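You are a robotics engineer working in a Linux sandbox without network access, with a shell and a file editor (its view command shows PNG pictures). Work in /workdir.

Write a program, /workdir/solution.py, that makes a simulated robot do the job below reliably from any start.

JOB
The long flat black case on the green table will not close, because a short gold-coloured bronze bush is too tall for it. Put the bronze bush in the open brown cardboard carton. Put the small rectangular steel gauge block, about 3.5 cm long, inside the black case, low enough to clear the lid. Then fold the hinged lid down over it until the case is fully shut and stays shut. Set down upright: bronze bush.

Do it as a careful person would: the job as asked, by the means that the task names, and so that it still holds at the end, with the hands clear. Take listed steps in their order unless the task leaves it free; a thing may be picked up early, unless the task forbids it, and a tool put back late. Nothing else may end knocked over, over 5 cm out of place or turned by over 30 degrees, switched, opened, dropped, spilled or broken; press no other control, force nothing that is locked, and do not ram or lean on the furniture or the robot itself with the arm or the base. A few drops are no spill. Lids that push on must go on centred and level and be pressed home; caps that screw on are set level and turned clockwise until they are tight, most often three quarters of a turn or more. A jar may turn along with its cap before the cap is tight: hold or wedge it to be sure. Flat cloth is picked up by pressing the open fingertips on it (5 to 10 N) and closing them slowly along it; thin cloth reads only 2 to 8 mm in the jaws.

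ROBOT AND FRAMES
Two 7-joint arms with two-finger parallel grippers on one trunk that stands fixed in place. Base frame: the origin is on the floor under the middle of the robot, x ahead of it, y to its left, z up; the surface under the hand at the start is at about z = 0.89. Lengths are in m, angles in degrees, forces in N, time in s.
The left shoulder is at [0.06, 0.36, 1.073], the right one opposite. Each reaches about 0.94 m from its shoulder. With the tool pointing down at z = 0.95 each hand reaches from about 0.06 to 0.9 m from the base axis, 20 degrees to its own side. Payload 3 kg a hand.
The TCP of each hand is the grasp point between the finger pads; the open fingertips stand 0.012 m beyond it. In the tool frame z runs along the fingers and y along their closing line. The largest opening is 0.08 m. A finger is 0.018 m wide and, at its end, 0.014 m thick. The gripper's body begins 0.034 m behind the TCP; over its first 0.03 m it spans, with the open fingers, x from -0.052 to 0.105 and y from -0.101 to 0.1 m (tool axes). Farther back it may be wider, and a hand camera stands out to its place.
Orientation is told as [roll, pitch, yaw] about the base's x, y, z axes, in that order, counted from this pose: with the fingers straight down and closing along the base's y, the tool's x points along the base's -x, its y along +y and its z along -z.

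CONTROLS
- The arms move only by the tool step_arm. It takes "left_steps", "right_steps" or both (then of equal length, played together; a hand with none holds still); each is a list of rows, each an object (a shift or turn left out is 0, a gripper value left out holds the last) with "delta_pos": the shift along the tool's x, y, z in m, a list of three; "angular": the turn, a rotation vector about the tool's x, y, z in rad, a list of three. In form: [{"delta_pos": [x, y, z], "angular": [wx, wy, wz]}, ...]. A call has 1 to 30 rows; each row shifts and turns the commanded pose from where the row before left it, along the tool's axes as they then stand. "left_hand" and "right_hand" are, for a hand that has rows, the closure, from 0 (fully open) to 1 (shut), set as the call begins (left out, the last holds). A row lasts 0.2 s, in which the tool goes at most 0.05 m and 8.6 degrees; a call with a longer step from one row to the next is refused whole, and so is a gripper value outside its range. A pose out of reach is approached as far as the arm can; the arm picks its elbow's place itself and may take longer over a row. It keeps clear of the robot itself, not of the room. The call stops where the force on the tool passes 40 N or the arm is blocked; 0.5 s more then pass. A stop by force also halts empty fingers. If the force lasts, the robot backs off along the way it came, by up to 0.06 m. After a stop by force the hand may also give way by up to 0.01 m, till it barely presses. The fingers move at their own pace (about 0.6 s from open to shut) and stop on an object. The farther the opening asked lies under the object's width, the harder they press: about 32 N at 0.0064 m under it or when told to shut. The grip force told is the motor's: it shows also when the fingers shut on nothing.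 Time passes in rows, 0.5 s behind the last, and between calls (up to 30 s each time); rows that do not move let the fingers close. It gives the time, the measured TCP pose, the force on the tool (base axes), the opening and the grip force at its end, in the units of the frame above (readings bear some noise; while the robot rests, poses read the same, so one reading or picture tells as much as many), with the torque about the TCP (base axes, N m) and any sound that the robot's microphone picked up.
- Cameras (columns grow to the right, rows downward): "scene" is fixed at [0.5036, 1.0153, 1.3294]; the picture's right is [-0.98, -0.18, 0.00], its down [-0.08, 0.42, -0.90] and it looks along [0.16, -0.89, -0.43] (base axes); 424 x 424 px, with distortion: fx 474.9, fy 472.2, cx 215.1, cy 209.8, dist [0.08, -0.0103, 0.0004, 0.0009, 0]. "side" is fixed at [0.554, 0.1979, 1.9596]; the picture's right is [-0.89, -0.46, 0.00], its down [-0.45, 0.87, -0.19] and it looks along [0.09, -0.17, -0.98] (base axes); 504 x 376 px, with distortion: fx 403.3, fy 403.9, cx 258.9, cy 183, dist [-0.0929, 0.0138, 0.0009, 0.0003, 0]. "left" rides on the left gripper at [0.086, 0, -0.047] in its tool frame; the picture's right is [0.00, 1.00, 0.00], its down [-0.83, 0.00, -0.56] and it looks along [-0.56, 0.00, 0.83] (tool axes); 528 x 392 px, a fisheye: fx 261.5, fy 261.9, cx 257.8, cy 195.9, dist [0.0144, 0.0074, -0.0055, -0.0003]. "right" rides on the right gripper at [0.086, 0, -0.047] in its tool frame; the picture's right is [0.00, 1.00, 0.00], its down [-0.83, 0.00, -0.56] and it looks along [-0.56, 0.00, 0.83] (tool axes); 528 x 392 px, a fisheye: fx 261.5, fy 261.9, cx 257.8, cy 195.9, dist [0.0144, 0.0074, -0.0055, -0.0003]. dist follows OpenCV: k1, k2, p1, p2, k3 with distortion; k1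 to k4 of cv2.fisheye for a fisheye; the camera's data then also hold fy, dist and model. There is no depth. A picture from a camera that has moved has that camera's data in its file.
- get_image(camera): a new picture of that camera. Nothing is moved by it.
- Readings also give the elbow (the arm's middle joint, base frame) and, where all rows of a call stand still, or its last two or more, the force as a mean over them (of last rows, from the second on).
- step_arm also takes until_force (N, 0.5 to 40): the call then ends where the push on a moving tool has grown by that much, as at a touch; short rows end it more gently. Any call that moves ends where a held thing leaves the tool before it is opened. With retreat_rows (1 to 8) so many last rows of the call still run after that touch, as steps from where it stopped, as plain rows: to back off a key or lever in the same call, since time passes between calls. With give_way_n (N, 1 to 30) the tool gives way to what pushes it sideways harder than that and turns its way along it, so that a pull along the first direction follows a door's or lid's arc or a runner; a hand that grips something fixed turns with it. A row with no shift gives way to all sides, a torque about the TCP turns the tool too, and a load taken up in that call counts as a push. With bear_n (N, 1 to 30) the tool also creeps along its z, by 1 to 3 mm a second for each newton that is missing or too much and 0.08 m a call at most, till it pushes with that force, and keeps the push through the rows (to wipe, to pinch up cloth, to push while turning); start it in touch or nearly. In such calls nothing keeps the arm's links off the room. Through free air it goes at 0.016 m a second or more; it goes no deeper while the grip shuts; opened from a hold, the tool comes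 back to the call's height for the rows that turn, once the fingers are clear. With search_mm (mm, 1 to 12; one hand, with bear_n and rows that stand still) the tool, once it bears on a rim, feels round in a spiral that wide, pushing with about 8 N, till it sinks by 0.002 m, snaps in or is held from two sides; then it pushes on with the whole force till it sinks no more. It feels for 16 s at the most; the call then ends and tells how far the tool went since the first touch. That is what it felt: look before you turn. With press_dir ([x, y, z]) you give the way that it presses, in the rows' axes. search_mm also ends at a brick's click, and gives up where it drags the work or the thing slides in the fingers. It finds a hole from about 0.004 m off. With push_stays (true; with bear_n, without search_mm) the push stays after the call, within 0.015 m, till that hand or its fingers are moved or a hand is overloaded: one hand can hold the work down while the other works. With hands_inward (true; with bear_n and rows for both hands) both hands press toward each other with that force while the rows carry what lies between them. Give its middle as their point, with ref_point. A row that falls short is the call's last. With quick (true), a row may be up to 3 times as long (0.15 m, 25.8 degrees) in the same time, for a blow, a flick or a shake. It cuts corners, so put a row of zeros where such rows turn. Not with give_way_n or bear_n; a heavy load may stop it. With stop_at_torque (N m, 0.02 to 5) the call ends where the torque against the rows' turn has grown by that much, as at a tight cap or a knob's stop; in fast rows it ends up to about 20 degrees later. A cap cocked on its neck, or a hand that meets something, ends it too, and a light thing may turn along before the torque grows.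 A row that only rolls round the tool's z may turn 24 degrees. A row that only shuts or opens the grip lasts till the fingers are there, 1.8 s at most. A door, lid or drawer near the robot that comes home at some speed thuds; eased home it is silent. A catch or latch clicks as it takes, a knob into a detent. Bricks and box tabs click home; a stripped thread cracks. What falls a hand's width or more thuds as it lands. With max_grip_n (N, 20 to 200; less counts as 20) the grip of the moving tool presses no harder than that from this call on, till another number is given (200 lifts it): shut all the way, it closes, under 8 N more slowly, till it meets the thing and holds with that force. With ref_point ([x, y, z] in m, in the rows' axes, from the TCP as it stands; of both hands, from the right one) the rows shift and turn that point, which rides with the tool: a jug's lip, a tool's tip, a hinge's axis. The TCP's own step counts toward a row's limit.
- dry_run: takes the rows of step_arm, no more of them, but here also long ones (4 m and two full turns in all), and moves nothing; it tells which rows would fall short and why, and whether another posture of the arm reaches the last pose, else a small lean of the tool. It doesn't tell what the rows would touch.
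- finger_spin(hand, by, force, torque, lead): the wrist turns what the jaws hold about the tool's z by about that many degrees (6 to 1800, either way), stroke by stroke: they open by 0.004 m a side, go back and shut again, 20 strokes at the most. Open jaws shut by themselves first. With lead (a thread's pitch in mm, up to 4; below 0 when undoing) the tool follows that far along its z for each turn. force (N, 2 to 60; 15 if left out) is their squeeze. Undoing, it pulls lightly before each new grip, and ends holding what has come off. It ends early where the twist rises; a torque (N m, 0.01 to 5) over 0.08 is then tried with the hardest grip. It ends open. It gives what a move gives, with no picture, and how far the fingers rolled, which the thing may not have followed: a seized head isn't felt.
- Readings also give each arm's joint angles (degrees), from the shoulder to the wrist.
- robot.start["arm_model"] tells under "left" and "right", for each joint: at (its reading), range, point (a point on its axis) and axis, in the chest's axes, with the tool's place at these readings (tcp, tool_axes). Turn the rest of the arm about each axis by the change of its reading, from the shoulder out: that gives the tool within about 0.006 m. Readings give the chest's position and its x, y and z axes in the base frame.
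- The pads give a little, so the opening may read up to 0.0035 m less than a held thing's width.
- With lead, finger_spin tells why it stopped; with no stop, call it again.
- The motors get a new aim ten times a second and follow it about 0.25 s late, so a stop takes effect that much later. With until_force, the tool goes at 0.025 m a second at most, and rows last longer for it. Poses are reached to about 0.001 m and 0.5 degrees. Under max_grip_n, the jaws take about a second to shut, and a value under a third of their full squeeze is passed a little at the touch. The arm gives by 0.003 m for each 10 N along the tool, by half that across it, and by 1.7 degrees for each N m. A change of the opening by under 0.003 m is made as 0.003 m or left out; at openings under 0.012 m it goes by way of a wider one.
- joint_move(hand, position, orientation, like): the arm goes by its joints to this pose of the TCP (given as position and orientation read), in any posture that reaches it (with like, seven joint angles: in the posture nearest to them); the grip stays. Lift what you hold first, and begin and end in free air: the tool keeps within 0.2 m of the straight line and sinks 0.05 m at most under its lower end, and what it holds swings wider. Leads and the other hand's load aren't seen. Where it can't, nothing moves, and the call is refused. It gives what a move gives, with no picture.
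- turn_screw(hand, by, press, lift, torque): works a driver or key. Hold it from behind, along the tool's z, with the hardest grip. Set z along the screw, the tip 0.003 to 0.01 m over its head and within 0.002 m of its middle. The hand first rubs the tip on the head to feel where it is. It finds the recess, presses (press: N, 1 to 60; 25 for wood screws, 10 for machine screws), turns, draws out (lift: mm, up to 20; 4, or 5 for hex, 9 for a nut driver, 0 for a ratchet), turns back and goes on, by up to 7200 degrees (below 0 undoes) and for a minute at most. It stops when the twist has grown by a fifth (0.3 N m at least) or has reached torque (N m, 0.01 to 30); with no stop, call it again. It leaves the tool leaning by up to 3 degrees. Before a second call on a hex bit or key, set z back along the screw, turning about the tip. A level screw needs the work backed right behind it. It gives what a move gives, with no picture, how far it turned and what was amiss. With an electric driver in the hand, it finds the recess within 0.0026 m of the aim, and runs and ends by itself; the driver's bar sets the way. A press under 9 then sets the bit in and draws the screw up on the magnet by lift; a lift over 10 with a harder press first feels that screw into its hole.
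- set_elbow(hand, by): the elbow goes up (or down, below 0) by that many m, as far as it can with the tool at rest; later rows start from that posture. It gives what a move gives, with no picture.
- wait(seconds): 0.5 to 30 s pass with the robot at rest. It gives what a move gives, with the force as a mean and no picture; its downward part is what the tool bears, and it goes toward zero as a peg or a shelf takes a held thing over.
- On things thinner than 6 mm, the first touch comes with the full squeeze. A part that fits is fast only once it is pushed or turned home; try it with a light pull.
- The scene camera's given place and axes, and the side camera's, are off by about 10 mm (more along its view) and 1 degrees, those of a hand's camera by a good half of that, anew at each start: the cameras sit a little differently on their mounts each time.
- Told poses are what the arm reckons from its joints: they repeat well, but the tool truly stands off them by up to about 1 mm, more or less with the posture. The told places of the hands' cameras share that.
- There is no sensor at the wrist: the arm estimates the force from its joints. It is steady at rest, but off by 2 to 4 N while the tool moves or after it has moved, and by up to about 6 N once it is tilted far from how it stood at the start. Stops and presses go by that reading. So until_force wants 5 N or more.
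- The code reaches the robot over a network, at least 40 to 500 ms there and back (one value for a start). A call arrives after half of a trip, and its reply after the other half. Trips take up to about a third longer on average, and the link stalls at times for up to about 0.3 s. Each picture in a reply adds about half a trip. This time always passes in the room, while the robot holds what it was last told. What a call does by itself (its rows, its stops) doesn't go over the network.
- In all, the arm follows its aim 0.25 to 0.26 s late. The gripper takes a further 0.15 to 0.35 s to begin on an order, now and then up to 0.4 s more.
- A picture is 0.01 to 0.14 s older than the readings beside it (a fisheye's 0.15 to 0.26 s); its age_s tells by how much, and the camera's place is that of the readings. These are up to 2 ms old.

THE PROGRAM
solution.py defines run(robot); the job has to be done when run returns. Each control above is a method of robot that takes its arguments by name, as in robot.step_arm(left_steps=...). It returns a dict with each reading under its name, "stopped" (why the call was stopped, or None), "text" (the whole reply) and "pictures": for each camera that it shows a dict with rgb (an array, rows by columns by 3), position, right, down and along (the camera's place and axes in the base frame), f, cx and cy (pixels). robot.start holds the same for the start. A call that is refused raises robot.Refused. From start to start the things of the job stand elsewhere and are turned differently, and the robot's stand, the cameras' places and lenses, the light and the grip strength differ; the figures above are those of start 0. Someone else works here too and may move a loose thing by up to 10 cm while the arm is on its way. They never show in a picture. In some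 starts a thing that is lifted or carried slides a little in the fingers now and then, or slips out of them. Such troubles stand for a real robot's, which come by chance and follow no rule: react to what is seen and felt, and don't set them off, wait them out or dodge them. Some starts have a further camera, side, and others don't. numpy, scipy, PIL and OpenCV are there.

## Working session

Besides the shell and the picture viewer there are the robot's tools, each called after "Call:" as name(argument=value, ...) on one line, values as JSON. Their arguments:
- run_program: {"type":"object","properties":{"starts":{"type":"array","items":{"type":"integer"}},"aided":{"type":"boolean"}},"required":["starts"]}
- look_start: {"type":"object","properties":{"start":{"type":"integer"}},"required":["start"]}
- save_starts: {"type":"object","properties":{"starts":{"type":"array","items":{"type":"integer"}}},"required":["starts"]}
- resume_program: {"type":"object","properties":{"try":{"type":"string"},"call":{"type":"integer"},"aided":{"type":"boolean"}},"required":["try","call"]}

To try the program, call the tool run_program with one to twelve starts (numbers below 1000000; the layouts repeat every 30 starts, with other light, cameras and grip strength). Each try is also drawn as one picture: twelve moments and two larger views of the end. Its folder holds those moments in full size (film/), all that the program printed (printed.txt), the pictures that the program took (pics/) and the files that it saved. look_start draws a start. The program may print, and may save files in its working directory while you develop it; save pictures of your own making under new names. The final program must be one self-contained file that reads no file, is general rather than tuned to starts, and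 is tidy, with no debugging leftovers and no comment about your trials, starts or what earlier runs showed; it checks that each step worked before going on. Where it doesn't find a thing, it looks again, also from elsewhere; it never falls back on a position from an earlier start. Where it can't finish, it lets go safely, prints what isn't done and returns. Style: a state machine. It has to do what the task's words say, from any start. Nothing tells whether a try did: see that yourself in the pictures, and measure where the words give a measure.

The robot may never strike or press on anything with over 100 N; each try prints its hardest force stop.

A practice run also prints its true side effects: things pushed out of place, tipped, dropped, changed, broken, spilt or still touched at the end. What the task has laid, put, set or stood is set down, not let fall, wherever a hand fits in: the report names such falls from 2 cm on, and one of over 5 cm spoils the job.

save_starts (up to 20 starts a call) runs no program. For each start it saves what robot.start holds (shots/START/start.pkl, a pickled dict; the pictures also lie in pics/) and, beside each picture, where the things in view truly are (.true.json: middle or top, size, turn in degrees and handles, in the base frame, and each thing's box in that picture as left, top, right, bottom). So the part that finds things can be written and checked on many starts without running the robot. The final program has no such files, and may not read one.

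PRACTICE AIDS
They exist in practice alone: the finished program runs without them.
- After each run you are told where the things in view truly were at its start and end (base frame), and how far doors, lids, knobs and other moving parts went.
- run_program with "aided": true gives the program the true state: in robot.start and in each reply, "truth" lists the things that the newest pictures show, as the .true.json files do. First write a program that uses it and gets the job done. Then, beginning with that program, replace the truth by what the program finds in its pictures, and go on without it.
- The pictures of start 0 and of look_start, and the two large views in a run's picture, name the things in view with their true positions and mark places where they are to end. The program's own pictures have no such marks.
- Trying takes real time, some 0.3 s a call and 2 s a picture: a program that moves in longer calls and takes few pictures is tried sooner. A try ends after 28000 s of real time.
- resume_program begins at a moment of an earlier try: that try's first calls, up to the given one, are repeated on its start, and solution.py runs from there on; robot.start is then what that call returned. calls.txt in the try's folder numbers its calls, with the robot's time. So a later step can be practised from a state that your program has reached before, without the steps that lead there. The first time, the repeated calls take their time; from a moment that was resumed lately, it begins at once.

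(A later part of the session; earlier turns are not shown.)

```bash
cd /workdir && cat src/p7_job.py
```

```text
# ---------------------------------------------------------------- the job

class State(Enum):
    """Each state is run by the method of Job that its value names."""
    SURVEY = "survey"
    SEARCH = "search"
    INSPECT = "inspect"
    TELL_ENDS = "tell_ends"
    PLAN = "plan"
    SWING_LID = "swing_lid"
    TURN_CARTON = "turn_carton"
    GRASP = "grasp"
    CARRY = "carry"
    SET_DOWN = "set_down"
    SHUT_LID = "shut_lid"
    CHECK_LID = "check_lid"
    RECOVER = "recover"
    END = "end"


MOST_VISITS = {State.SURVEY: 9, State.INSPECT: 90, State.SWING_LID: 6, State.SHUT_LID: 5}
STEPS = ("the bronze bush is not standing in the carton", "the gauge block is not in the case", "the case is not shut")


class Job:
    def __init__(self, robot):
        self.robot = robot
        self.arms = [Arm(robot, side) for side in ("right", "left")]
        self.planner = Planner(self.arms)
        self.arm = self.arms[0]     # the arm at work
        self.step = 0               # the index of the first of STEPS that is still to do
        self.scene = None
        self.views = []             # the pictures of the last survey
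        self.surveys = 0
        self.leads = []             # places at which to look for the part
        self.part = None
        self.doubted = None         # the part as it was last thought to be gone
        self.kept_upright = True    # whether the bush is known to stand the right way up
        self.grip = None
        self.direct = True          # whether the part goes straight to its container, or by way of the table
        self.was_set_down = False
        self.target = None          # the pose that the hand is working toward
        self.wanted = None          # the scene as it should be for the grasp
        self.carton_turned = False

    def run(self):
        state, visits = State.SURVEY, Counter()
        while state is not State.END:
            visits[state] += 1
            if visits[state] > MOST_VISITS.get(state, 50):
                break
            try:
                state = getattr(self, state.value)()
            except (Setback, self.robot.Refused) as trouble:
                print(f"{state.value}: {trouble}")
                state = State.RECOVER
        self.end()

    # Helpers

    @property
    def kind(self):
        return (Bush, Block)[self.step]

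    @property
    def container(self):
        return (self.scene.carton, self.scene.case)[self.step]

    def go_on(self):
        """The state in which the job goes on after a survey, a setback or a finished step."""
        if self.scene is None:
            return State.SURVEY
        if self.arm.load is not None:
            return State.CARRY
        if self.step < 2:
            return State.INSPECT if self.leads else State.SEARCH
        return State.SHUT_LID if self.step == 2 else State.END

    def park(self, arm):
        place = (arm.shoulder + 0.36 * heading(25 * arm.sign)) * (1, 1, 0) + (TABLE_Z + 0.36) * UP
        if arm.load is None and np.linalg.norm(arm.pose.p - place) > 0.02:
            arm.travel(self.scene, Pose(place, tool_axes(90)), FULL_OPENING)

    def use(self, arm):
        """Gives an arm the table: the other one goes out of its way."""
        self.arm = self.arms[1 - self.arms.index(arm)]
        self.park(self.arm)
        self.arm = arm

    def look(self):
        """A picture from where the hand stands; the case and the carton must still be in their places."""
        view = self.arm.look()
        if self.scene.contradicted_by(view):
            self.views = []
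            raise Setback("the case or the carton is not as it was")
        return view

    def looks_at(self, point, count, distances=(0.17, 0.2, 0.24), normal=UP):
        """Takes pictures of a face with this middle and normal, one by one and from different sides."""
        eyes = []
        arms = sorted(self.arms, key=lambda arm: np.linalg.norm(point - arm.shoulder) - 0.12 * (arm is self.arm))
        for _ in range(count):
            arm, pose = self.planner.lookout(self.scene, arms, point, normal, distances, eyes)
            if arm is None:
                return
            self.use(arm)
            self.target = pose
            arm.travel(self.scene, pose, FULL_OPENING)
            self.target = None
            eyes.append(pose.to_base(CAMERA_PLACE))
            yield self.look()

    def glint_at(self, end, count):
        """The mean of the two brightest glints at an end of the bush, or None if that end can't be seen."""
        glints = []
        for view in self.looks_at(end.p, count, CLOSE_UP, end.axes[:, 2]):
            glint = chamfer_glint(view, end)
            glints = glints if glint is None else sorted(glints + [glint])[-2:]
            if len(glints) == 2 and glints[0] > TOP_GLINT:
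                break
        return np.mean(glints) if glints else None

    def spots(self, scene, direct):
        if not direct:
            return table_spots(scene, self.part)
        return carton_spots(scene) if self.kind is Bush else case_spots(scene.case)

    def is_home(self, part):
        return self.container.holds(part) and part.upright

    def take_stock(self):
        """The state that follows on a sighting of the part."""
        return self.finish_step() if self.was_set_down and self.is_home(self.part) else State.PLAN

    def finish_step(self):
        self.step += 1
        self.leads, self.was_set_down = [], False
        return self.go_on()

    # The states

    def survey(self):
        """Sweeps both cameras over the table and finds the case, the carton and the clutter."""
        earlier, holder = self.scene, self.arm if self.arm.load is not None else None
        views = [] if self.surveys else [arm.view(self.robot.start["pictures"][arm.side]) for arm in self.arms]
        self.surveys += 1
        for swing in (0, 22, -22):
            for arm in sorted(self.arms, key=lambda arm: arm is holder):
                self.use(arm)
                for twist, radius, height in ((70, 0.6, 0.26), (0, 0.66, 0.24), (-70, 0.62, 0.26)):
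                    place = arm.shoulder + radius * heading(arm.outward + swing * arm.sign)
                    arm.travel(self.scene, arm.twisted(place * (1, 1, 0) + (TABLE_Z + height) * UP, -UP, twist), FULL_OPENING)
                    views.append(arm.look())
            if earlier is None:
                calibrate(views)
            case = find_case(views, earlier and earlier.case)
            carton = case and find_carton(views, case.solids())
            if carton:
                self.scene = Scene.seen_in(views, case, carton)
                self.views, self.leads = views, []
                return self.go_on()
        raise Setback("the case or the carton is not to be seen")

    def search(self):
        """Lists the places where the part seems to lie, and then those that were hard to see."""
        fits = self.scene.search(self.kind, self.views)
        self.leads = [part.frame.p for part, score in fits[:3] if score > 0.25] + self.scene.blind_spots(5)
        return State.INSPECT

    def inspect(self):
        """Looks closely at the next lead. This also checks a part that has been set down."""
        if not self.leads:
            return State.SURVEY
        lead = self.leads.pop(0)
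        views = list(self.looks_at(lead + 0.012 * UP, 2))
        part = best_of(self.scene.search(self.kind, views, lead), 0.4)
        if part is None:
            return State.INSPECT
        if self.kind is Bush:
            part = posture_of(part, views)
            part = replace(part, top=int(self.kept_upright and part.standing))
        self.part, self.leads = part, [part.frame.p]
        return self.take_stock() if part.upright else State.TELL_ENDS

    def tell_ends(self):
        """Finds out which end of a bush that has fallen or been turned is its top."""
        bush = self.part
        if bush.standing:
            glint = self.glint_at(bush.end(1), 6)
            lead = 0 if glint is None else glint - TOP_GLINT
        else:
            glints = [self.glint_at(bush.end(sign), 2) for sign in (1, -1)]
            lead = np.subtract(*(TOP_GLINT / 2 if glint is None else glint for glint in glints))
        self.part = replace(bush, top=int(np.sign(lead)))
        self.kept_upright = self.part.upright
        return self.take_stock()

    def plan(self):
        """Takes the easiest way: straight or by way of the table, and with the lid or the carton moved if need be."""
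        now = self.scene
        openings = [(0.0, State.GRASP, now)]
        openings += [(2.5 + (LID_OPEN - angle) / 20, State.SWING_LID, now.with_lid(angle))
                     for angle in LID_STOPS if abs(angle - now.case.lid) > 6]
        if self.kind is Block and not self.carton_turned:
            openings += [(10.0, State.TURN_CARTON, scene) for scene in now.with_carton_turned()]
        ways = [(extra + 4 * (not direct), direct, *way) for extra, *way in openings for direct in (True, False)]
        least, best = np.inf, None
        for extra, direct, state, scene in sorted(ways, key=lambda way: way[0]):
            if extra < least:
                cost, arm, grasp = self.planner.transfer(scene, self.part, self.spots(scene, direct), direct)
                if cost + extra < least:
                    least, best = cost + extra, (state, arm, scene, direct, grasp)
        if best is None:
            print(f"No hand can take the {self.part.name}.")
            return self.finish_step() if self.is_home(self.part) else State.END
        state, arm, self.wanted, self.direct, self.grip = best
        if state is State.GRASP:
            self.use(arm)
        return state

    def turn_carton(self):
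        """Pushes one end of the carton a little aside, to make room for the hand."""
        arm, (inside, pushed, eased) = self.planner.carton_stroke(self.scene, self.wanted)
        self.use(arm)
        self.target = inside
        arm.travel(self.scene, arm.raised(inside, inside.p[2] + 0.045), 0.0)
        self.look()
        arm.move([inside], 0.012, until_force=10)
        self.carton_turned, self.views = True, []
        arm.move([pushed], 0.004, until_force=15)
        self.scene, self.target = self.wanted, None
        arm.move([eased, eased, arm.raised(eased, eased.p[2] + 0.045)], 0.012)
        return State.SURVEY

    def push_lid(self, goal):
        arm, path = self.planner.lid_stroke(self.scene, goal)
        self.use(arm)
        self.target = path[1]
        arm.travel(self.scene, path[0], 0.0)
        self.look()
        self.views, views = [], self.views      # if the stroke fails, the lid's angle is unknown
        arm.move(path[1:], 0.012, until_force=12)
        self.scene, self.views, self.target = self.scene.with_lid(goal), views, None

    def swing_lid(self):
        """Swings the lid part of the way, to make room for the hand."""
        away = 0.008 * np.sign(self.wanted.case.lid - self.scene.case.lid) * self.scene.case.frame.axes[:, 1]
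        self.push_lid(self.wanted.case.lid)
        clear = self.arm.pose.shifted(away)
        self.arm.move([clear, clear, self.arm.raised(clear, TABLE_Z + 0.17)], 0.012)
        self.look()
        return State.INSPECT

    def grasp(self):
        arm, grip, self.target = self.arm, self.grip, self.grip.pose
        path = way_in(grip.pose, grip.rise)
        arm.travel(self.scene, path[0], grip.opening)
        in_front = self.scene.in_front(self.scene.container_of(self.part))
        seen, score = fit_part(self.part, [self.look()], in_front, any_posture=False)
        found_again = self.doubted and self.doubted.gap_to(self.part) < 0.004
        if score >= 0 and not found_again and (score < 0.15 or seen.gap_to(self.part) > 0.008):
            self.target, self.doubted = None, self.part
            raise Setback(f"the {self.part.name} is no longer where it was")
        self.was_set_down = False
        arm.move(path[1:], 0.02, until_force=10)
        arm.set_jaws(0.0)
        if not grip.widths[0] < arm.opening < grip.widths[1]:
            arm.set_jaws(grip.opening)
            raise Setback(f"the jaws have not got the {self.part.name}")
        arm.load, self.target = grip.corners, None
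        self.kept_upright = False
        arm.move(path[-2::-1], 0.012)
        return State.CARRY

    def carry(self):
        """Brings the part over its resting place and sees that this is still there."""
        placings = self.planner.placings(self.scene, self.arm, self.grip, self.spots(self.scene, self.direct))
        if not placings and self.direct:
            self.direct = False
            return State.CARRY
        if not placings:
            return State.END
        self.target = placings[0][1]
        self.arm.travel(self.scene, way_in(self.target)[0])
        self.look()
        return State.SET_DOWN

    def set_down(self):
        arm, path = self.arm, way_in(self.target)
        arm.move(path[1:-1], 0.02, until_force=10)
        for _ in range(2):
            arm.follow([self.target.shifted(-0.006 * UP)], 0.0015, until_force=6)
            if arm.pose.p[2] < self.target.p[2] + 0.003:
                break
        if arm.pose.p[2] > self.target.p[2] + 0.012:
            raise Setback("the part has met something above its resting place")
        self.leads = [arm.pose.to_base(arm.load.mean(axis=0)) * (1, 1, 0) + TABLE_Z * UP]
        arm.load, self.target, self.was_set_down = None, None, True
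        self.kept_upright = self.grip.held.upright
        arm.set_jaws(max(self.grip.opening, arm.opening + 0.012))
        arm.move(path[-2::-1], 0.012)
        return State.INSPECT

    def shut_lid(self):
        """Folds the lid down and presses it, a little harder each time, till its catch takes."""
        self.push_lid(12.0)
        arm, self.arm.heard = self.arm, ""
        self.scene = self.scene.with_lid(0.0)
        above, resting = arm.pose, arm.force[2]
        shut_z = TABLE_Z + CASE_SIZE[2] + LID_THICKNESS + TIP_LENGTH
        arm.follow([above.shifted((shut_z + 0.004 - above.p[2]) * UP)], 0.004)
        for _ in range(8):
            if "click" in arm.heard or arm.force[2] - resting > LID_PRESS:
                break
            arm.follow([arm.pose.shifted(-0.003 * UP)], 0.002)
        latched = "click" in arm.heard or abs(arm.pose.p[2] - shut_z) < 0.0025
        arm.follow([above, arm.raised(above, TABLE_Z + 0.12)], 0.012)
        if not latched:
            raise Setback("the lid's catch has not taken")
        return State.CHECK_LID

    def check_lid(self):
        views = list(self.looks_at(self.scene.case.frame.p + 0.035 * UP, 1, (0.24, 0.28)))
        case = best_of([fit_container(replace(self.scene.case, lid=angle), views) for angle in (0, 40, 80)], 0.3)
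        if case is None or case.lid > 12:
            self.views = []
            raise Setback("the lid has not stayed down")
        return self.finish_step()

    def recover(self):
        """Backs the hand off, notes what has failed, and finds out where to go on."""
        arm = self.arm
        if self.target is not None and self.views:
            self.planner.failed.append((arm.side, self.target))
        self.target = None
        if self.step < 2 and self.grip is not None and arm.opening < EMPTY_JAWS:
            self.leads.insert(0, arm.pose.p * (1, 1, 0) + TABLE_Z * UP)
        clear = arm.pose.backed(float(np.clip(TABLE_Z + 0.09 - arm.pose.p[2], 0, 0.06)))
        arm.follow([clear, clear], 0.012)
        return self.go_on() if self.views else State.SURVEY

    def end(self):
        """Sets down what is still held, takes the hands away and tells what is not done."""
        for arm in self.arms:
            try:
                if arm.load is not None:
                    arm.follow([arm.pose.shifted((TABLE_Z - arm.pose.p[2]) * UP)], 0.003, until_force=6)
                    arm.load = None
                    arm.set_jaws(arm.opening + 0.015)
                    arm.follow([arm.pose.backed(0.07)], 0.012)
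                self.park(arm)
            except (Setback, self.robot.Refused) as trouble:
                print(f"end: {trouble}")
        print("Not done: " + "; ".join(STEPS[self.step:]) + "." if self.step < len(STEPS) else "The job is done.")


def run(robot):
    Job(robot).run()
```

```bash
cd /workdir && cat src/p1_head.py src/p2_view.py
```

```text
"""Bush into the carton, gauge block into the case, lid shut.

The hand cameras are first calibrated on the table's texture. Things are then found by fitting
their outlines to several pictures, and every move is planned against a model of the hand, the
arm's reach and the things on the table. A state machine (class Job) does the steps in order,
looks again before each one and checks it afterwards.
"""
import itertools
from collections import Counter
from dataclasses import dataclass, replace
from enum import Enum
from functools import cached_property, lru_cache

import cv2
import numpy as np
from scipy.optimize import least_squares
from scipy.spatial.transform import Rotation

UP = np.array([0.0, 0.0, 1.0])
TABLE_Z = 0.89

# Sizes of the things, in m.
CASE_SIZE = (0.28, 0.10, 0.018)
CASE_WALL, CASE_FLOOR, LID_THICKNESS = 0.006, 0.004, 0.012
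LID_OPEN = 105.0
CARTON_SIZE = (0.36, 0.17, 0.06)
CARTON_WALL, CARTON_FLOOR = 0.005, 0.003
BUSH_DIAMETER, BUSH_BORE, BUSH_HEIGHT = 0.023, 0.0165, 0.025
BLOCK_LENGTH, BLOCK_SIDES = 0.035, (0.009, 0.014)
SMALL_THING_HEIGHT = 0.026
TRAY_SIZE = (0.60, 0.40, 0.085)
TRAY_OVERHANG, TRAY_UNDERSIDE = 0.055, 0.044
BOTTLE_HEIGHT, BOTTLE_LABEL_HEIGHT = 0.21, 0.11

# The robot, in m and degrees.
SHOULDERS = {"left": np.array([0.06, 0.36, 1.073]), "right": np.array([0.06, -0.36, 1.073])}
REACH, ARM_LENGTH = 0.94, 0.7194            # from the shoulder to the TCP and to the wrist
WRIST_BACK, WRIST_OFFSET = 0.2077, 0.088    # the wrist's place behind the TCP and beside the tool's axis
TWIST_RANGE = (-205.0, 115.0)
CAMERA_PLACE = np.array([0.086, 0.0, -0.047])
FULL_OPENING, EMPTY_JAWS = 0.08, 0.004
TIP_LENGTH, TIP_HALF_WIDTH = 0.012, 0.009

# How the work is done.
TIP_GAP = 0.003                             # between the fingertips and the ground at a grasp, in m
WAY_IN = (0.055, 0.027, 0.0)                # how far back the hand is on its way to a grasp or a resting place, in m
RISE = 0.015                                # how much higher it is on that way, in m
LOWEST_LOOKOUT = TABLE_Z + 0.05               # of the TCP while a picture is taken, in m
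CLOSE_UP = (0.055, 0.065, 0.08, 0.1, 0.125)     # distances from which an end of the bush is looked at, in m
TOP_GLINT = 0.21                            # the least glint of the bush's top end, as a log ratio of brightness
QUARTER_TURNS = ((-50, 25), (-45, 25), (-50, 18), (25, -50), (25, -45), (18, -50))  # the hand's lean before and after
CARTON_PUSH, CARTON_LEVER = 0.05, 0.15      # how far the carton's end may be pushed aside, and how far out, in m
LID_CONTACT = 0.083                         # how far from the hinge the fingertips push the lid, in m
LID_STOPS = (100.0, 85.0, 75.0)             # angles at which the lid stays by itself
LID_PRESS = 28.0                            # the hardest press on the lid, in N


# ---------------------------------------------------------------- geometry

def unit(vectors):
    return vectors / np.linalg.norm(vectors, axis=-1, keepdims=True)


def heading(degrees):
    """The level unit vector with this azimuth."""
    angle = np.radians(degrees)
    return np.array([np.cos(angle), np.sin(angle), 0.0])


def azimuth(vector):
    return float(np.degrees(np.arctan2(vector[1], vector[0])))


def wrap(degrees, period=360.0):
    return (degrees + period / 2) % period - period / 2


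def level_axes(yaw):
    return np.column_stack([heading(yaw), heading(yaw + 90), UP])


@lru_cache(maxsize=4096)
def tool_axes(closing, lean=0.0):
    """Axes of a hand whose fingers close along a level line with the azimuth `closing`.

    The hand leans about that line, toward its camera's side if `lean` is positive.
    """
    y = heading(closing)
    angle = np.radians(lean)
    z = -np.cos(angle) * UP - np.sin(angle) * heading(closing + 90)
    return np.column_stack([np.cross(y, z), y, z])


def nearest_shoulder(points):
    """How far points are from the nearer shoulder, seen from above."""
    return np.min([np.linalg.norm((points - shoulder)[..., :2], axis=-1) for shoulder in SHOULDERS.values()], axis=0)


@dataclass(frozen=True, eq=False)
class Pose:
    p: np.ndarray
    axes: np.ndarray

    def shifted(self, shift):
        return Pose(self.p + shift, self.axes)

    def backed(self, distance):
        return self.shifted(-distance * self.axes[:, 2])

    def to_base(self, points):
        return np.asarray(points) @ self.axes.T + self.p

    def to_local(self, points):
        return (np.asarray(points) - self.p) @ self.axes

    def turn_to(self, other):
        return Rotation.from_matrix(self.axes.T @ other.axes).as_rotvec()

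    def toward(self, other, share):
        turn = Rotation.from_rotvec(share * self.turn_to(other)).as_matrix()
        return Pose(self.p + share * (other.p - self.p), self.axes @ turn)


CUBE = np.array(list(itertools.product((-1.0, 1.0), repeat=3)))


@dataclass(frozen=True, eq=False)
class Box:
    pose: Pose
    half: np.ndarray

    @staticmethod
    def spanning(frame, low, high):
        """The box between two corners that are given in a frame."""
        low, high = np.array(low), np.array(high)
        return Box(Pose(frame.to_base((low + high) / 2), frame.axes), (high - low) / 2)

    def corners(self):
        return self.pose.to_base(CUBE * self.half)

    def distance(self, points):
        """Signed distance of points from the surface."""
        excess = np.abs(self.pose.to_local(points)) - self.half
        return np.linalg.norm(np.maximum(excess, 0), axis=-1) + np.minimum(excess.max(axis=-1), 0)


# ---------------------------------------------------------------- pictures

class Camera:
    """A hand's camera. `mount` is how it truly sits against its told place: turn, then shift."""

    def __init__(self):
        self.mount = np.zeros(6)


@dataclass(frozen=True, eq=False)
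class Grid:
    """A level raster; its columns run along the base's x and its rows along the base's y."""
    corner: np.ndarray
    step: float
    shape: tuple

    @staticmethod
    def around(centre, radius, step):
        count = int(2 * radius / step) + 1
        return Grid(np.asarray(centre)[:2] - radius, step, (count, count))

    def points(self, z=TABLE_Z):
        rows, columns = np.indices(self.shape)
        return self.place(np.stack([columns, rows], axis=-1), z)

    def place(self, cells, z=TABLE_Z):
        xy = self.corner + self.step * np.asarray(cells, float)
        return np.concatenate([xy, np.full(xy.shape[:-1] + (1,), z)], axis=-1)

    def cell(self, points):
        return (np.asarray(points)[..., :2] - self.corner) / self.step

    def read(self, image, points, outside=0.0):
        columns, rows = np.moveaxis(np.round(self.cell(points)).astype(int), -1, 0)
        inside = (rows >= 0) & (rows < self.shape[0]) & (columns >= 0) & (columns < self.shape[1])
        return np.where(inside, image[rows * inside, columns * inside], outside)

    def distance_to(self, mask):
        """For each cell, how far the nearest cell of a mask is, in m."""
        cells = cv2.distanceTransform((~mask).astype(np.uint8), cv2.DIST_L2, 5)
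        return np.minimum(cells * self.step, 1.0)

    def fill(self, outlines):
        """The share of each cell that convex outlines cover."""
        cover = np.zeros(self.shape, np.uint8)
        for outline in outlines:
            cells = np.clip(self.cell(outline), -4000, 4000)
            hull = cv2.convexHull(np.round(cells * 16).astype(np.int32))
            cv2.fillConvexPoly(cover, hull, 255, cv2.LINE_AA, 4)
        return cover.astype(np.float32) / 255


def ramp(values, low, high):
    """0 at `low`, 1 at `high`, straight between them."""
    return np.clip((values - low) / (high - low), 0, 1).astype(np.float32)


def disc(radius):
    return cv2.getStructuringElement(cv2.MORPH_ELLIPSE, (2 * int(radius) + 1,) * 2)


def grow(mask, cells):
    return cv2.dilate(mask.astype(np.uint8), disc(cells)) > 0


def without_specks(mask, cells):
    return cv2.morphologyEx(mask.astype(np.uint8), cv2.MORPH_OPEN, disc(cells)) > 0


class View:
    """One picture of a hand's camera, with its colours measured against the table's green."""

    def __init__(self, camera, picture, hand, opening, load=None):
        self.camera = camera
        self.lens = picture
        axes = np.column_stack([picture["right"], picture["down"], picture["along"]])
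        self.told = Pose(np.array(picture["position"]), Rotation.from_matrix(axes).as_matrix())
        self.usable = self._usable_pixels(hand, opening, load)

        rgb = cv2.GaussianBlur(picture["rgb"].astype(np.float32), (0, 0), 0.6) + 6
        red, green, blue = np.moveaxis(np.log(rgb), -1, 0)
        self.greenness = green - red
        self.yellowness = (red + green) / 2 - blue
        self.light = np.log(rgb.mean(axis=-1))
        table = self.usable & (self.greenness > 0.25) & (green > blue) & (self.light > np.log(70))
        if table.sum() > 2000:
            self.light = self.light - np.median(self.light[table])
            self.yellowness = self.yellowness - np.median(self.yellowness[table])
            self.greenness = self.greenness / np.median(self.greenness[table])
        else:
            self.light = self.light - np.log(140)
            self.greenness = self.greenness / 0.45

    def _usable_pixels(self, hand, opening, load):
        """Leaves out the lens's dark corners and the hand's own fingers, body and load."""
        shape = self.lens["rgb"].shape[:2]
        rows, columns = np.indices(shape)
        hidden = np.hypot(columns - self.lens["cx"], rows - self.lens["cy"]) > 0.425 * np.hypot(*shape)
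        hidden = hidden.astype(np.uint8)
        gap = opening / 2
        parts = [((-0.02, y, -0.1), (0.024, y + 0.04, -0.03)) for y in np.arange(-0.1, 0.09, 0.04)]
        for sign in (-1, 1):
            parts.append(((-0.014, sign * (gap - 0.007), -0.016), (0.014, sign * (gap + 0.02), 0.018)))
            parts.append(((-0.014, sign * (gap - 0.002), -0.036), (0.015, sign * (gap + 0.033), -0.004)))
        if load is not None:
            parts.append((load.min(axis=0) - 0.008, load.max(axis=0) + 0.008))
        for low, high in parts:
            pixels = self.project(Box.spanning(hand, low, high).corners())
            cv2.fillConvexPoly(hidden, cv2.convexHull(pixels.astype(np.int32)), 1)
        return hidden == 0

    def pose(self, mount=None):
        mount = self.camera.mount if mount is None else mount
        return Pose(self.told.to_base(mount[3:]), self.told.axes @ Rotation.from_rotvec(mount[:3]).as_matrix())

    def project(self, points):
        local = self.pose().to_local(points)
        off_axis = np.hypot(local[..., 0], local[..., 1]) + 1e-9
        angle = np.minimum(np.arctan2(off_axis, local[..., 2]), 1.6)
        bent = angle * np.polyval([*self.lens["dist"][3::-1], 1.0], angle ** 2)
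        focal = np.array([self.lens["f"], self.lens["fy"]])
        return local[..., :2] * (bent / off_axis)[..., None] * focal + [self.lens["cx"], self.lens["cy"]]

    def cast(self, points, z=TABLE_Z):
        """Where the lines of sight through points meet a level plane."""
        eye = self.pose().p
        rays = np.asarray(points) - eye
        return eye + rays * ((eye[2] - z) / np.maximum(-rays[..., 2:], 1e-3))

    def rectify(self, grid, *images, z=TABLE_Z):
        """Which cells of a level plane the picture shows, and the images as they fall on them."""
        return self.sample(grid.points(z), *images)

    def sample(self, points, *images):
        """Which of an array of points the picture shows, and the images' values there."""
        pixels = self.project(points).astype(np.float32)
        usable, *values = (cv2.remap(image.astype(np.float32), pixels, None, cv2.INTER_LINEAR)
                           for image in (self.usable, *images))
        return usable > 0.99, *values

    def covered_by(self, grid, solids, z=TABLE_Z):
        """The share of each cell that convex solids, given by their corners, hide."""
        return grid.fill([self.cast(corners, z) for corners in solids])

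    # How much each pixel looks like a material, from 0 to 1.

    def green(self):
        return ramp(self.greenness, 0.35, 0.7) * ramp(self.light, -1.2, -0.9)

    def grey(self):
        return (ramp(self.greenness, 0.55, 0.3) * ramp(self.greenness, -0.65, -0.4)
                * ramp(self.yellowness, 0.19, 0.09) * ramp(self.yellowness, -0.5, -0.35))

    def black(self):
        """Dark green counts half: it may be a shadow, or a glossy wall that mirrors the table."""
        dark = ramp(self.light, -0.65, -0.95) * (0.5 + 0.5 * ramp(self.greenness, 0.8, 0.45))
        return np.maximum(dark * ramp(self.greenness, -1.1, -0.7), self.grey() * ramp(self.light, 0.15, -0.15))

    def brown(self):
        return ramp(self.yellowness, 0.25, 0.45) * ramp(self.greenness, 0.15, -0.1)

    def paper(self):
        return self.grey() * ramp(self.light, -0.15, 0.1)

    def blue(self):
        return ramp(self.yellowness, -0.25, -0.4) * ramp(self.light, -0.9, -0.6)

    def gold(self):
        return ramp(self.yellowness, 0.25, 0.5) * ramp(self.greenness, 0.6, 0.35) * ramp(self.greenness, -1.9, -1.5)


def match_spots(first, second, slack):
    """Pairs of table points at which two views put the same spot, at most `slack` m apart."""
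    grid = Grid.around((first.pose().p + second.pose().p) / 2, 0.36, 0.0015)
    half, reach = 11, int(slack / grid.step)
    textures, shared = [], np.ones(grid.shape, bool)
    for view in (first, second):
        seen, greenness, flat = view.rectify(grid, view.greenness, view.green() + ramp(view.light, -0.1, 0.1))
        eye = view.pose().p
        steep = np.linalg.norm(grid.points()[..., :2] - eye[:2], axis=-1) < 1.5 * (eye[2] - TABLE_Z)
        mostly_green = cv2.blur(greenness, (2 * half + 1, 2 * half + 1)) > 0.45
        shared &= steep & mostly_green & ~grow(~seen | (flat < 0.3) | (greenness < -0.25), half + 2)
        textures.append(cv2.GaussianBlur(greenness, (0, 0), 1.2))
    spots = cv2.goodFeaturesToTrack(textures[0], 60, 0.002, 10, mask=shared.astype(np.uint8), blockSize=7)
    pairs = []
    for column, row in np.zeros((0, 2), int) if spots is None else spots[:, 0].astype(int):
        span = half + reach
        if min(column, row) < span or max(column, row) >= grid.shape[0] - span:
            continue
        patch = textures[0][row - half:row + half + 1, column - half:column + half + 1]
        field = textures[1][row - span:row + span + 1, column - span:column + span + 1]
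        fit = cv2.matchTemplate(field, patch, cv2.TM_CCOEFF_NORMED)
        _, best, _, (x, y) = cv2.minMaxLoc(fit)
        if best > 0.7 and 0 < x < 2 * reach and 0 < y < 2 * reach:
            fine = [(a - c) / min(2 * (a - 2 * b + c), -1e-6) for a, b, c in (fit[y, x - 1:x + 2], fit[y - 1:y + 2, x])]
            pairs.append(grid.place([(column, row), (column + x - reach + fine[0], row + y - reach + fine[1])]))
    return np.array(pairs).reshape(-1, 2, 3)


def calibrate(views):
    """Sets the cameras' mounts so that the views agree on where the table's spots are.

    Returns how far off a place seen by each camera may still be, in m.
    """
    cameras = list(dict.fromkeys(view.camera for view in views))
    usual = np.tile([0.01, 0.01, 0.01, 0.005, 0.005, 0.005], len(cameras))
    noise = 0.0008

    def landing(view, rays, mounts):
        eye = view.pose(mounts.reshape(-1, 6)[cameras.index(view.camera)])
        rays = rays @ eye.axes.T
        return eye.p[:2] + rays[:, :2] * (TABLE_Z - eye.p[2]) / rays[:, 2:]

    def misfit(mounts, matches, tolerance):
        terms = [mounts / usual]
        for first, first_rays, second, second_rays in matches:
            gaps = landing(first, first_rays, mounts) - landing(second, second_rays, mounts)
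            size = np.sum(gaps ** 2, axis=1, keepdims=True) / tolerance ** 2 + 1e-12
            terms.append((gaps * np.sqrt(np.log1p(size) / size) / noise).ravel())
        return np.concatenate(terms)

    mounts = np.concatenate([camera.mount for camera in cameras])
    for slack, tolerances in ((0.03, (0.01, 0.003)), (0.006, (0.001,))):
        matches = []
        for first, second in itertools.combinations(views, 2):
            pairs = match_spots(first, second, slack)
            matches.append((first, first.pose().to_local(pairs[:, 0]), second, second.pose().to_local(pairs[:, 1])))
        for tolerance in tolerances:
            result = least_squares(misfit, mounts, x_scale=usual, args=(matches, tolerance))
            mounts = result.x
        for camera, mount in zip(cameras, mounts.reshape(-1, 6)):
            camera.mount = mount
    spread = np.sqrt(np.diag(np.linalg.inv(result.jac.T @ result.jac))).reshape(-1, 6)
    return {camera: float(np.linalg.norm(row[3:])) for camera, row in zip(cameras, spread)}
```

```bash
cd /workdir && cat src/p3_things.py
```

```text
# ---------------------------------------------------------------- the things

@dataclass(frozen=True)
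class Thing:
    x: float
    y: float
    yaw: float

    @property
    def frame(self):
        """On the table under the thing's middle, with x along its length."""
        return Pose(np.array([self.x, self.y, TABLE_Z]), level_axes(self.yaw))

    def changed(self, field, change):
        return replace(self, **{field: getattr(self, field) + change})

    def gap_to(self, other):
        return float(np.hypot(self.x - other.x, self.y - other.y))


@dataclass(frozen=True)
class Container(Thing):
    def body(self):
        length, width, height = self.size
        return Box.spanning(self.frame, (-length / 2, -width / 2, 0), (length / 2, width / 2, height))

    def solids(self):
        return [self.body().corners()]

    def walls(self):
        x, y, height = self.size[0] / 2, self.size[1] / 2, self.size[2]
        return [Box.spanning(self.frame, (*low, 0), (*high, height)) for low, high in (
            ((-x, -y), (x, self.wall - y)), ((-x, y - self.wall), (x, y)),
            ((-x, -y), (self.wall - x, y)), ((x - self.wall, -y), (x, y)))]

    def depth_inside(self, points):
        """How far points lie inside the walls, seen from above."""
        local = np.abs(self.frame.to_local(points))[..., :2]
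        return np.min(np.array(self.size[:2]) / 2 - self.wall - local, axis=-1)

    def holds(self, thing):
        return bool(self.depth_inside(thing.frame.p) > 0)


@dataclass(frozen=True)
class Carton(Container):
    size, wall, floor = CARTON_SIZE, CARTON_WALL, TABLE_Z + CARTON_FLOOR
    material, fit_steps = staticmethod(View.brown), dict(x=0.008, y=0.008, yaw=3.0)


@dataclass(frozen=True)
class Case(Container):
    """Its frame's y points from the hinge to the front; `lid` is the lid's angle, 0 when shut."""
    lid: float = LID_OPEN
    size, wall, floor = CASE_SIZE, CASE_WALL, TABLE_Z + CASE_FLOOR
    material, fit_steps = staticmethod(View.black), dict(x=0.008, y=0.008, yaw=3.0, lid=6.0)

    @property
    def lid_frame(self):
        """At the middle of the hinge, with y toward the lid's free edge and z out of its top."""
        tilt = Rotation.from_euler("x", self.lid, degrees=True).as_matrix()
        return Pose(self.frame.to_base((0, -self.size[1] / 2, self.size[2])), self.frame.axes @ tilt)

    def slab(self):
        length, width, _ = self.size
        return Box.spanning(self.lid_frame, (-length / 2, 0, 0), (length / 2, width, LID_THICKNESS))

    def tab(self):
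        length, width, _ = self.size
        return Box.spanning(self.lid_frame, (length / 2, 0.3 * width, 0.002), (length / 2 + 0.016, 0.7 * width, 0.01))

    def solids(self):
        return [self.body().corners(), self.slab().corners()]


@dataclass(frozen=True)
class Tray(Thing):
    """The big tool tray. Its frame is under the middle of its overhanging front, with y into it."""

    def boxes(self):
        """Its top and its foot; the foot is taken longer, for the papers that stick out of the tray."""
        x, depth, height = TRAY_SIZE[0] / 2, *TRAY_SIZE[1:]
        return [Box.spanning(self.frame, (-x - 0.005, 0, TRAY_UNDERSIDE), (x + 0.005, depth, height)),
                Box.spanning(self.frame, (-x - 0.035, TRAY_OVERHANG, 0), (x + 0.035, depth, height))]


@dataclass(frozen=True)
class Block(Thing):
    """The gauge block, lying on one of its long faces."""
    floor: float = TABLE_Z
    height: float = BLOCK_SIDES[1]
    name, material, upright = "gauge block", staticmethod(View.grey), True
    bulk, gaps = 0.01, 0.002    # radii: of a disc that is too wide for it, and of gaps in its colour

    @property
    def width(self):
        return sum(BLOCK_SIDES) - self.height

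    def solids(self):
        x, y, z = BLOCK_LENGTH / 2, self.width / 2, self.floor - TABLE_Z
        return [Box.spanning(self.frame, (-x, -y, z), (x, y, z + self.height)).corners()]

    def face(self):
        """The part that has the thing's own colour: the sides only mirror the table."""
        return [self.solids()[0][1::2]]

    def postures(self):
        return [replace(self, yaw=yaw, height=height) for height in BLOCK_SIDES[::-1] for yaw in range(0, 180, 20)]


@dataclass(frozen=True)
class Bush(Thing):
    """The bronze bush. When it lies on its side, `yaw` is the azimuth of its axis.

    `top` is 1 if its top end is where the axis points, -1 if it is the other end, and 0 if that is not known.
    """
    floor: float = TABLE_Z
    standing: bool = True
    top: int = 0
    name, material = "bronze bush", staticmethod(View.gold)
    bulk, gaps = 0.017, 0.009

    @property
    def height(self):
        return BUSH_HEIGHT if self.standing else BUSH_DIAMETER

    @property
    def axis(self):
        return UP if self.standing else heading(self.yaw)

    @property
    def upright(self):
        return self.standing and self.top > 0

    @property
    def middle(self):
        return np.array([self.x, self.y, self.floor + self.height / 2])

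    def end(self, sign):
        """At the middle of the end face toward which the axis points (1) or of the other one (-1), with z out of it."""
        across = heading(self.yaw + 90)
        normal = sign * self.axis
        return Pose(self.middle + BUSH_HEIGHT / 2 * normal, np.column_stack([across, np.cross(normal, across), normal]))

    def solids(self):
        ring = [BUSH_DIAMETER / 2 * heading(angle) + end * BUSH_HEIGHT / 2 * UP
                for end in (-1, 1) for angle in range(0, 360, 20)]
        local = np.array(ring) if self.standing else np.array(ring)[:, ::-1]
        return [self.frame.to_base(local + (self.floor - TABLE_Z + self.height / 2) * UP)]

    def face(self):
        return self.solids()

    def postures(self):
        return [replace(self, standing=True)] + [replace(self, yaw=yaw, standing=False) for yaw in range(0, 180, 30)]


# ---------------------------------------------------------------- finding them

def climb(thing, score, steps, rounds):
    """Changes the fields named in `steps` for as long as the score grows, in ever finer steps."""
    best = score(thing)
    for scale in 0.5 ** np.arange(rounds):
        for _ in range(12):
            before = best
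            for field, step in steps.items():
                for change in (step * scale, -step * scale):
                    trial = thing.changed(field, change)
                    value = score(trial)
                    if value > best:
                        thing, best = trial, value
                        break
            if best == before:
                break
    return thing, best


def workspace(step):
    return Grid.around((0.5, 0.0), 0.9, step)


def rectangles(views, material, size, count=3):
    """The likeliest places (x, y, yaw) of a box of this size and material."""
    grid = workspace(0.006)
    least = np.full(grid.shape, 2.0, np.float32)
    for view in views:
        seen, share = view.rectify(grid, material(view), z=TABLE_Z + size[2] / 2)
        least = np.where(seen, np.minimum(least, share), least)
    votes = np.where(least > 1, 0, 2 * least - 1).astype(np.float32)
    around = Grid.around((0, 0), 0.27, grid.step).points(0)
    best, best_yaw = np.full(grid.shape, -1.0), np.zeros(grid.shape)
    for yaw in range(0, 180, 6):
        beyond = np.max(np.abs(around @ level_axes(yaw))[..., :2] - np.array(size[:2]) / 2, axis=-1)
        inner, outer = beyond < 0, (beyond > 0.006) & (beyond < 0.036)
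        score = cv2.filter2D(votes, -1, (inner / inner.sum() - outer / outer.sum()).astype(np.float32))
        best_yaw[score > best] = yaw
        best = np.maximum(best, score)
    return [(*grid.place(cell)[:2], best_yaw[cell[1], cell[0]]) for cell in peaks(best, count, 15, 0.5)]


def peaks(image, count, spacing, least):
    """The (column, row) of an image's highest peaks."""
    image, found = image.astype(np.float32), []
    while len(found) < count:
        _, height, _, cell = cv2.minMaxLoc(image)
        if height < least:
            break
        found.append(cell)
        cv2.circle(image, cell, spacing, -1.0, -1)
    return found


def fit_container(guess, views, in_front=()):
    """Fits a container's outline to the pictures.

    Returns it with a score: how much more of the material lies inside the outline than around it.
    """
    corners = np.vstack(guess.solids())
    z = corners[:, 2].max()
    maps = []
    for view in views:
        if view.pose().p[2] > z + 0.04:
            outline = view.cast(corners, z)[:, :2]
            radius = np.ptp(outline, axis=0).max() / 2 + 0.05
            grid = Grid.around((outline.min(axis=0) + outline.max(axis=0)) / 2, radius, radius / 130)
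            seen, share = view.rectify(grid, guess.material(view), z=z)
            weight = seen * (1 - view.covered_by(grid, in_front, z))
            maps.append((view, grid, weight, weight * (2 * share - 1)))

    def agreement(thing):
        solids = thing.solids()
        return sum(float(np.vdot(view.covered_by(grid, solids, z), votes)) for view, grid, _, votes in maps)

    thing, _ = climb(guess, agreement, guess.fit_steps, 5)
    sums = np.zeros((2, 2))
    for view, grid, weight, votes in maps:
        inner = view.covered_by(grid, thing.solids(), z) > 0.5
        for row, region in zip(sums, (inner, grow(inner, 8) & ~grow(inner, 2))):
            row += votes[region].sum(), weight[region].sum()
    means = sums[:, 0] / (sums[:, 1] + 300)
    return thing, float(means[0] - means[1]) / 2


def best_of(fits, least):
    thing, score = max(fits, key=lambda fit: fit[1], default=(None, 0.0))
    return thing if score > least else None


def find_case(views, earlier=None):
    """An earlier sighting tells the hinge's side, which the outline of a shut case does not.

    The outline tells the lid's angle only roughly, so the expected angle is kept if it agrees with that.
    """
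    guesses = [Case(x, y, yaw + turn) for x, y, yaw in rectangles(views, View.black, CASE_SIZE, 2) for turn in (0, 180)]
    if earlier:
        guesses = [replace(guess, lid=lid) for guess in [earlier, *guesses] for lid in (LID_OPEN, 70.0, 5.0)
                   if abs(wrap(guess.yaw - earlier.yaw)) < 90]
    case, expected = best_of([fit_container(guess, views) for guess in guesses], 0.4), earlier.lid if earlier else LID_OPEN
    return replace(case, lid=expected) if case and abs(case.lid - expected) < 11 else case


def find_carton(views, in_front=()):
    guesses = [Carton(*place) for place in rectangles(views, View.brown, CARTON_SIZE, 2)]
    return best_of([fit_container(guess, views, in_front) for guess in guesses], 0.6)


def sharpness(eye, points):
    """How well a camera shows level things at these points, from 0 to 1."""
    sight = eye - points
    return np.clip(0.25 * sight[..., 2] / np.sum(sight ** 2, axis=-1), 0, 1) ** 2


def standing_out(view, grid, z, part):
    """Which cells the view shows, and how much each belongs to a small patch of the part's material."""
    seen, share, *channels = view.rectify(grid, part.material(view), view.greenness / 0.7, view.light / 0.7,
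                                          view.yellowness / 0.5, z=z)
    brush = disc(part.bulk / grid.step)
    contrast = np.zeros(grid.shape, np.float32)
    for channel in channels:
        ground = [cv2.morphologyEx(cv2.morphologyEx(channel, first, brush), second, brush)
                  for first, second in itertools.permutations((cv2.MORPH_OPEN, cv2.MORPH_CLOSE))]
        contrast += (channel - sum(ground) / 2) ** 2
    narrow = share - cv2.morphologyEx(share, cv2.MORPH_OPEN, brush)
    share = seen * np.maximum(narrow, share * ramp(np.sqrt(contrast), 0.3, 0.8))
    return seen, cv2.morphologyEx(share, cv2.MORPH_CLOSE, disc(part.gaps / grid.step))


def fit_part(guess, views, in_front, any_posture=True):
    """Fits a small part to the pictures. Returns it with a score from 0 to 1, or -1 if they don't show its place."""
    z = guess.floor + guess.height
    grid = Grid.around(guess.frame.p, 0.065, 0.001)
    maps = []
    for view in views:
        open_sight = view.rectify(grid, z=z)[0] * (1 - view.covered_by(grid, in_front, z))
        inner = view.covered_by(grid, guess.face(), z)
        if np.vdot(inner, open_sight) > 0.7 * inner.sum():
            share = standing_out(view, grid, z, guess)[1] * open_sight
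            maps.append((view, float(sharpness(view.pose().p, guess.frame.p)), open_sight, share))
    total = sum(weight for _, weight, _, _ in maps)
    if total < 0.05:
        return guess, -1.0

    def overlap(part):
        """The overlap of the part's face and the cells that stand out, over their union nearby."""
        face, solids, value = part.face(), part.solids(), 0.0
        for view, weight, open_sight, share in maps:
            inner = view.covered_by(grid, face, z) * open_sight
            whole = view.covered_by(grid, solids, z)
            around = np.minimum(4 * cv2.blur(whole, (17, 17)), 1) * (1 - whole)
            value += weight * np.vdot(inner, share) / (inner.sum() + np.vdot(around, share) + 1)
        return float(value / total)

    def spill(part, direction):
        """How much the patch goes on beyond the part in a direction, as it does on a longer thing."""
        shift = 0.011 * heading(part.yaw + direction)
        beyond, value = replace(part, x=part.x + shift[0], y=part.y + shift[1]), 0.0
        for view, weight, open_sight, share in maps:
            strip = view.covered_by(grid, beyond.face(), z) * ~grow(view.covered_by(grid, part.solids(), z) > 0, 2)
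            value += weight * np.vdot(strip, share) / (np.vdot(strip, open_sight) + 10)
        return float(value / total)

    starts = sorted(guess.postures(), key=overlap)[-3:] if any_posture else [guess]
    part, score = max((climb(start, overlap, dict(x=0.003, y=0.003, yaw=10.0), 4) for start in starts),
                      key=lambda fit: fit[1])
    return part, score * (1 - max(spill(part, direction) for direction in range(0, 360, 45)) ** 2)


def slopes_of(image, blur):
    """The gradient of an image, as complex numbers."""
    along_y, along_x = np.gradient(cv2.GaussianBlur(image, (0, 0), blur))
    return along_x + 1j * along_y


def posture_of(bush, views):
    """The bush with the posture that its glints show: rings when it stands, lines along its axis when it lies."""
    grid = Grid.around(bush.frame.p, 0.014, 0.0005)
    inside = np.linalg.norm(grid.points() - bush.frame.p, axis=-1) < 0.0105
    slopes = []
    for view in views:
        seen, light = view.rectify(grid, view.light, z=bush.floor + 0.021)
        slopes.append(slopes_of(light, 1.0)[inside & seen])
    slopes = np.concatenate(slopes)
    grain = np.sum(slopes ** 2 / (np.abs(slopes) + 1e-6)) / (np.sum(np.abs(slopes)) + 1e-6)
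    return replace(bush, standing=bool(abs(grain) < 0.55), yaw=float(np.angle(grain, deg=True) / 2 + 90))


def chamfer_glint(view, end):
    """How much the edge of the bush's bore outshines its surroundings, or None if the picture doesn't show it.

    Only at the bush's top end is that edge chamfered, so that it catches the light.
    """
    grid = Grid.around((0, 0), 0.018, 0.0002)
    plane = grid.points(0)
    seen, *images = view.sample(end.to_base(plane), view.light, view.greenness / 2)
    slopes = [slopes_of(image, 1.5) for image in images]
    edges = seen * sum(slope ** 2 / (np.abs(slope) ** 2 + 0.001) ** 0.75 for slope in slopes)
    places = plane[..., 0] + 1j * plane[..., 1]
    circles = sum(np.exp(2j * np.angle(places) - ((np.abs(places) - diameter / 2) / 0.0004) ** 2)
                  for diameter in (BUSH_BORE, BUSH_DIAMETER))
    fit = sum(cv2.filter2D(np.float32(part(edges)), -1, np.float32(part(circles))) for part in (np.real, np.imag))
    centre = grid.place(cv2.minMaxLoc(fit, np.uint8(np.abs(places) < 0.0035))[3], 0)

    radii = BUSH_BORE / 2 + np.array([-0.001, 0.0003, 0.0006, 0.0009, 0.002])
    rings = centre + np.multiply.outer(radii, [heading(angle) for angle in range(0, 360, 5)])
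    seen, light = view.sample(end.to_base(rings), view.light)
    bore, *edge, face = (light + np.roll(light, 1, axis=1) + np.roll(light, -1, axis=1)) / 3
    return float(np.sort(np.max(edge, axis=0) - np.maximum(bore, face))[-10:].mean()) if seen.all() else None


def spot_parts(part, views, grid, allowed, in_front, count):
    """Places among the allowed cells where such a part may lie, the likeliest first."""
    z = part.floor + part.height
    votes, weights = np.zeros(grid.shape, np.float32), np.full(grid.shape, 0.05, np.float32)
    for view in views:
        seen, share = standing_out(view, grid, z, part)
        weight = seen * (1 - view.covered_by(grid, in_front, z)) * sharpness(view.pose().p, grid.points(z))
        votes += weight * share
        weights += weight
    mean = votes / weights
    blobs = cv2.GaussianBlur(mean, (0, 0), 0.005 / grid.step) - cv2.GaussianBlur(mean, (0, 0), 0.016 / grid.step)
    places = [grid.place(cell) for cell in peaks(blobs * allowed, count, int(0.025 / grid.step), 0.05)]
    return [replace(part, x=x, y=y) for x, y, _ in places]
```

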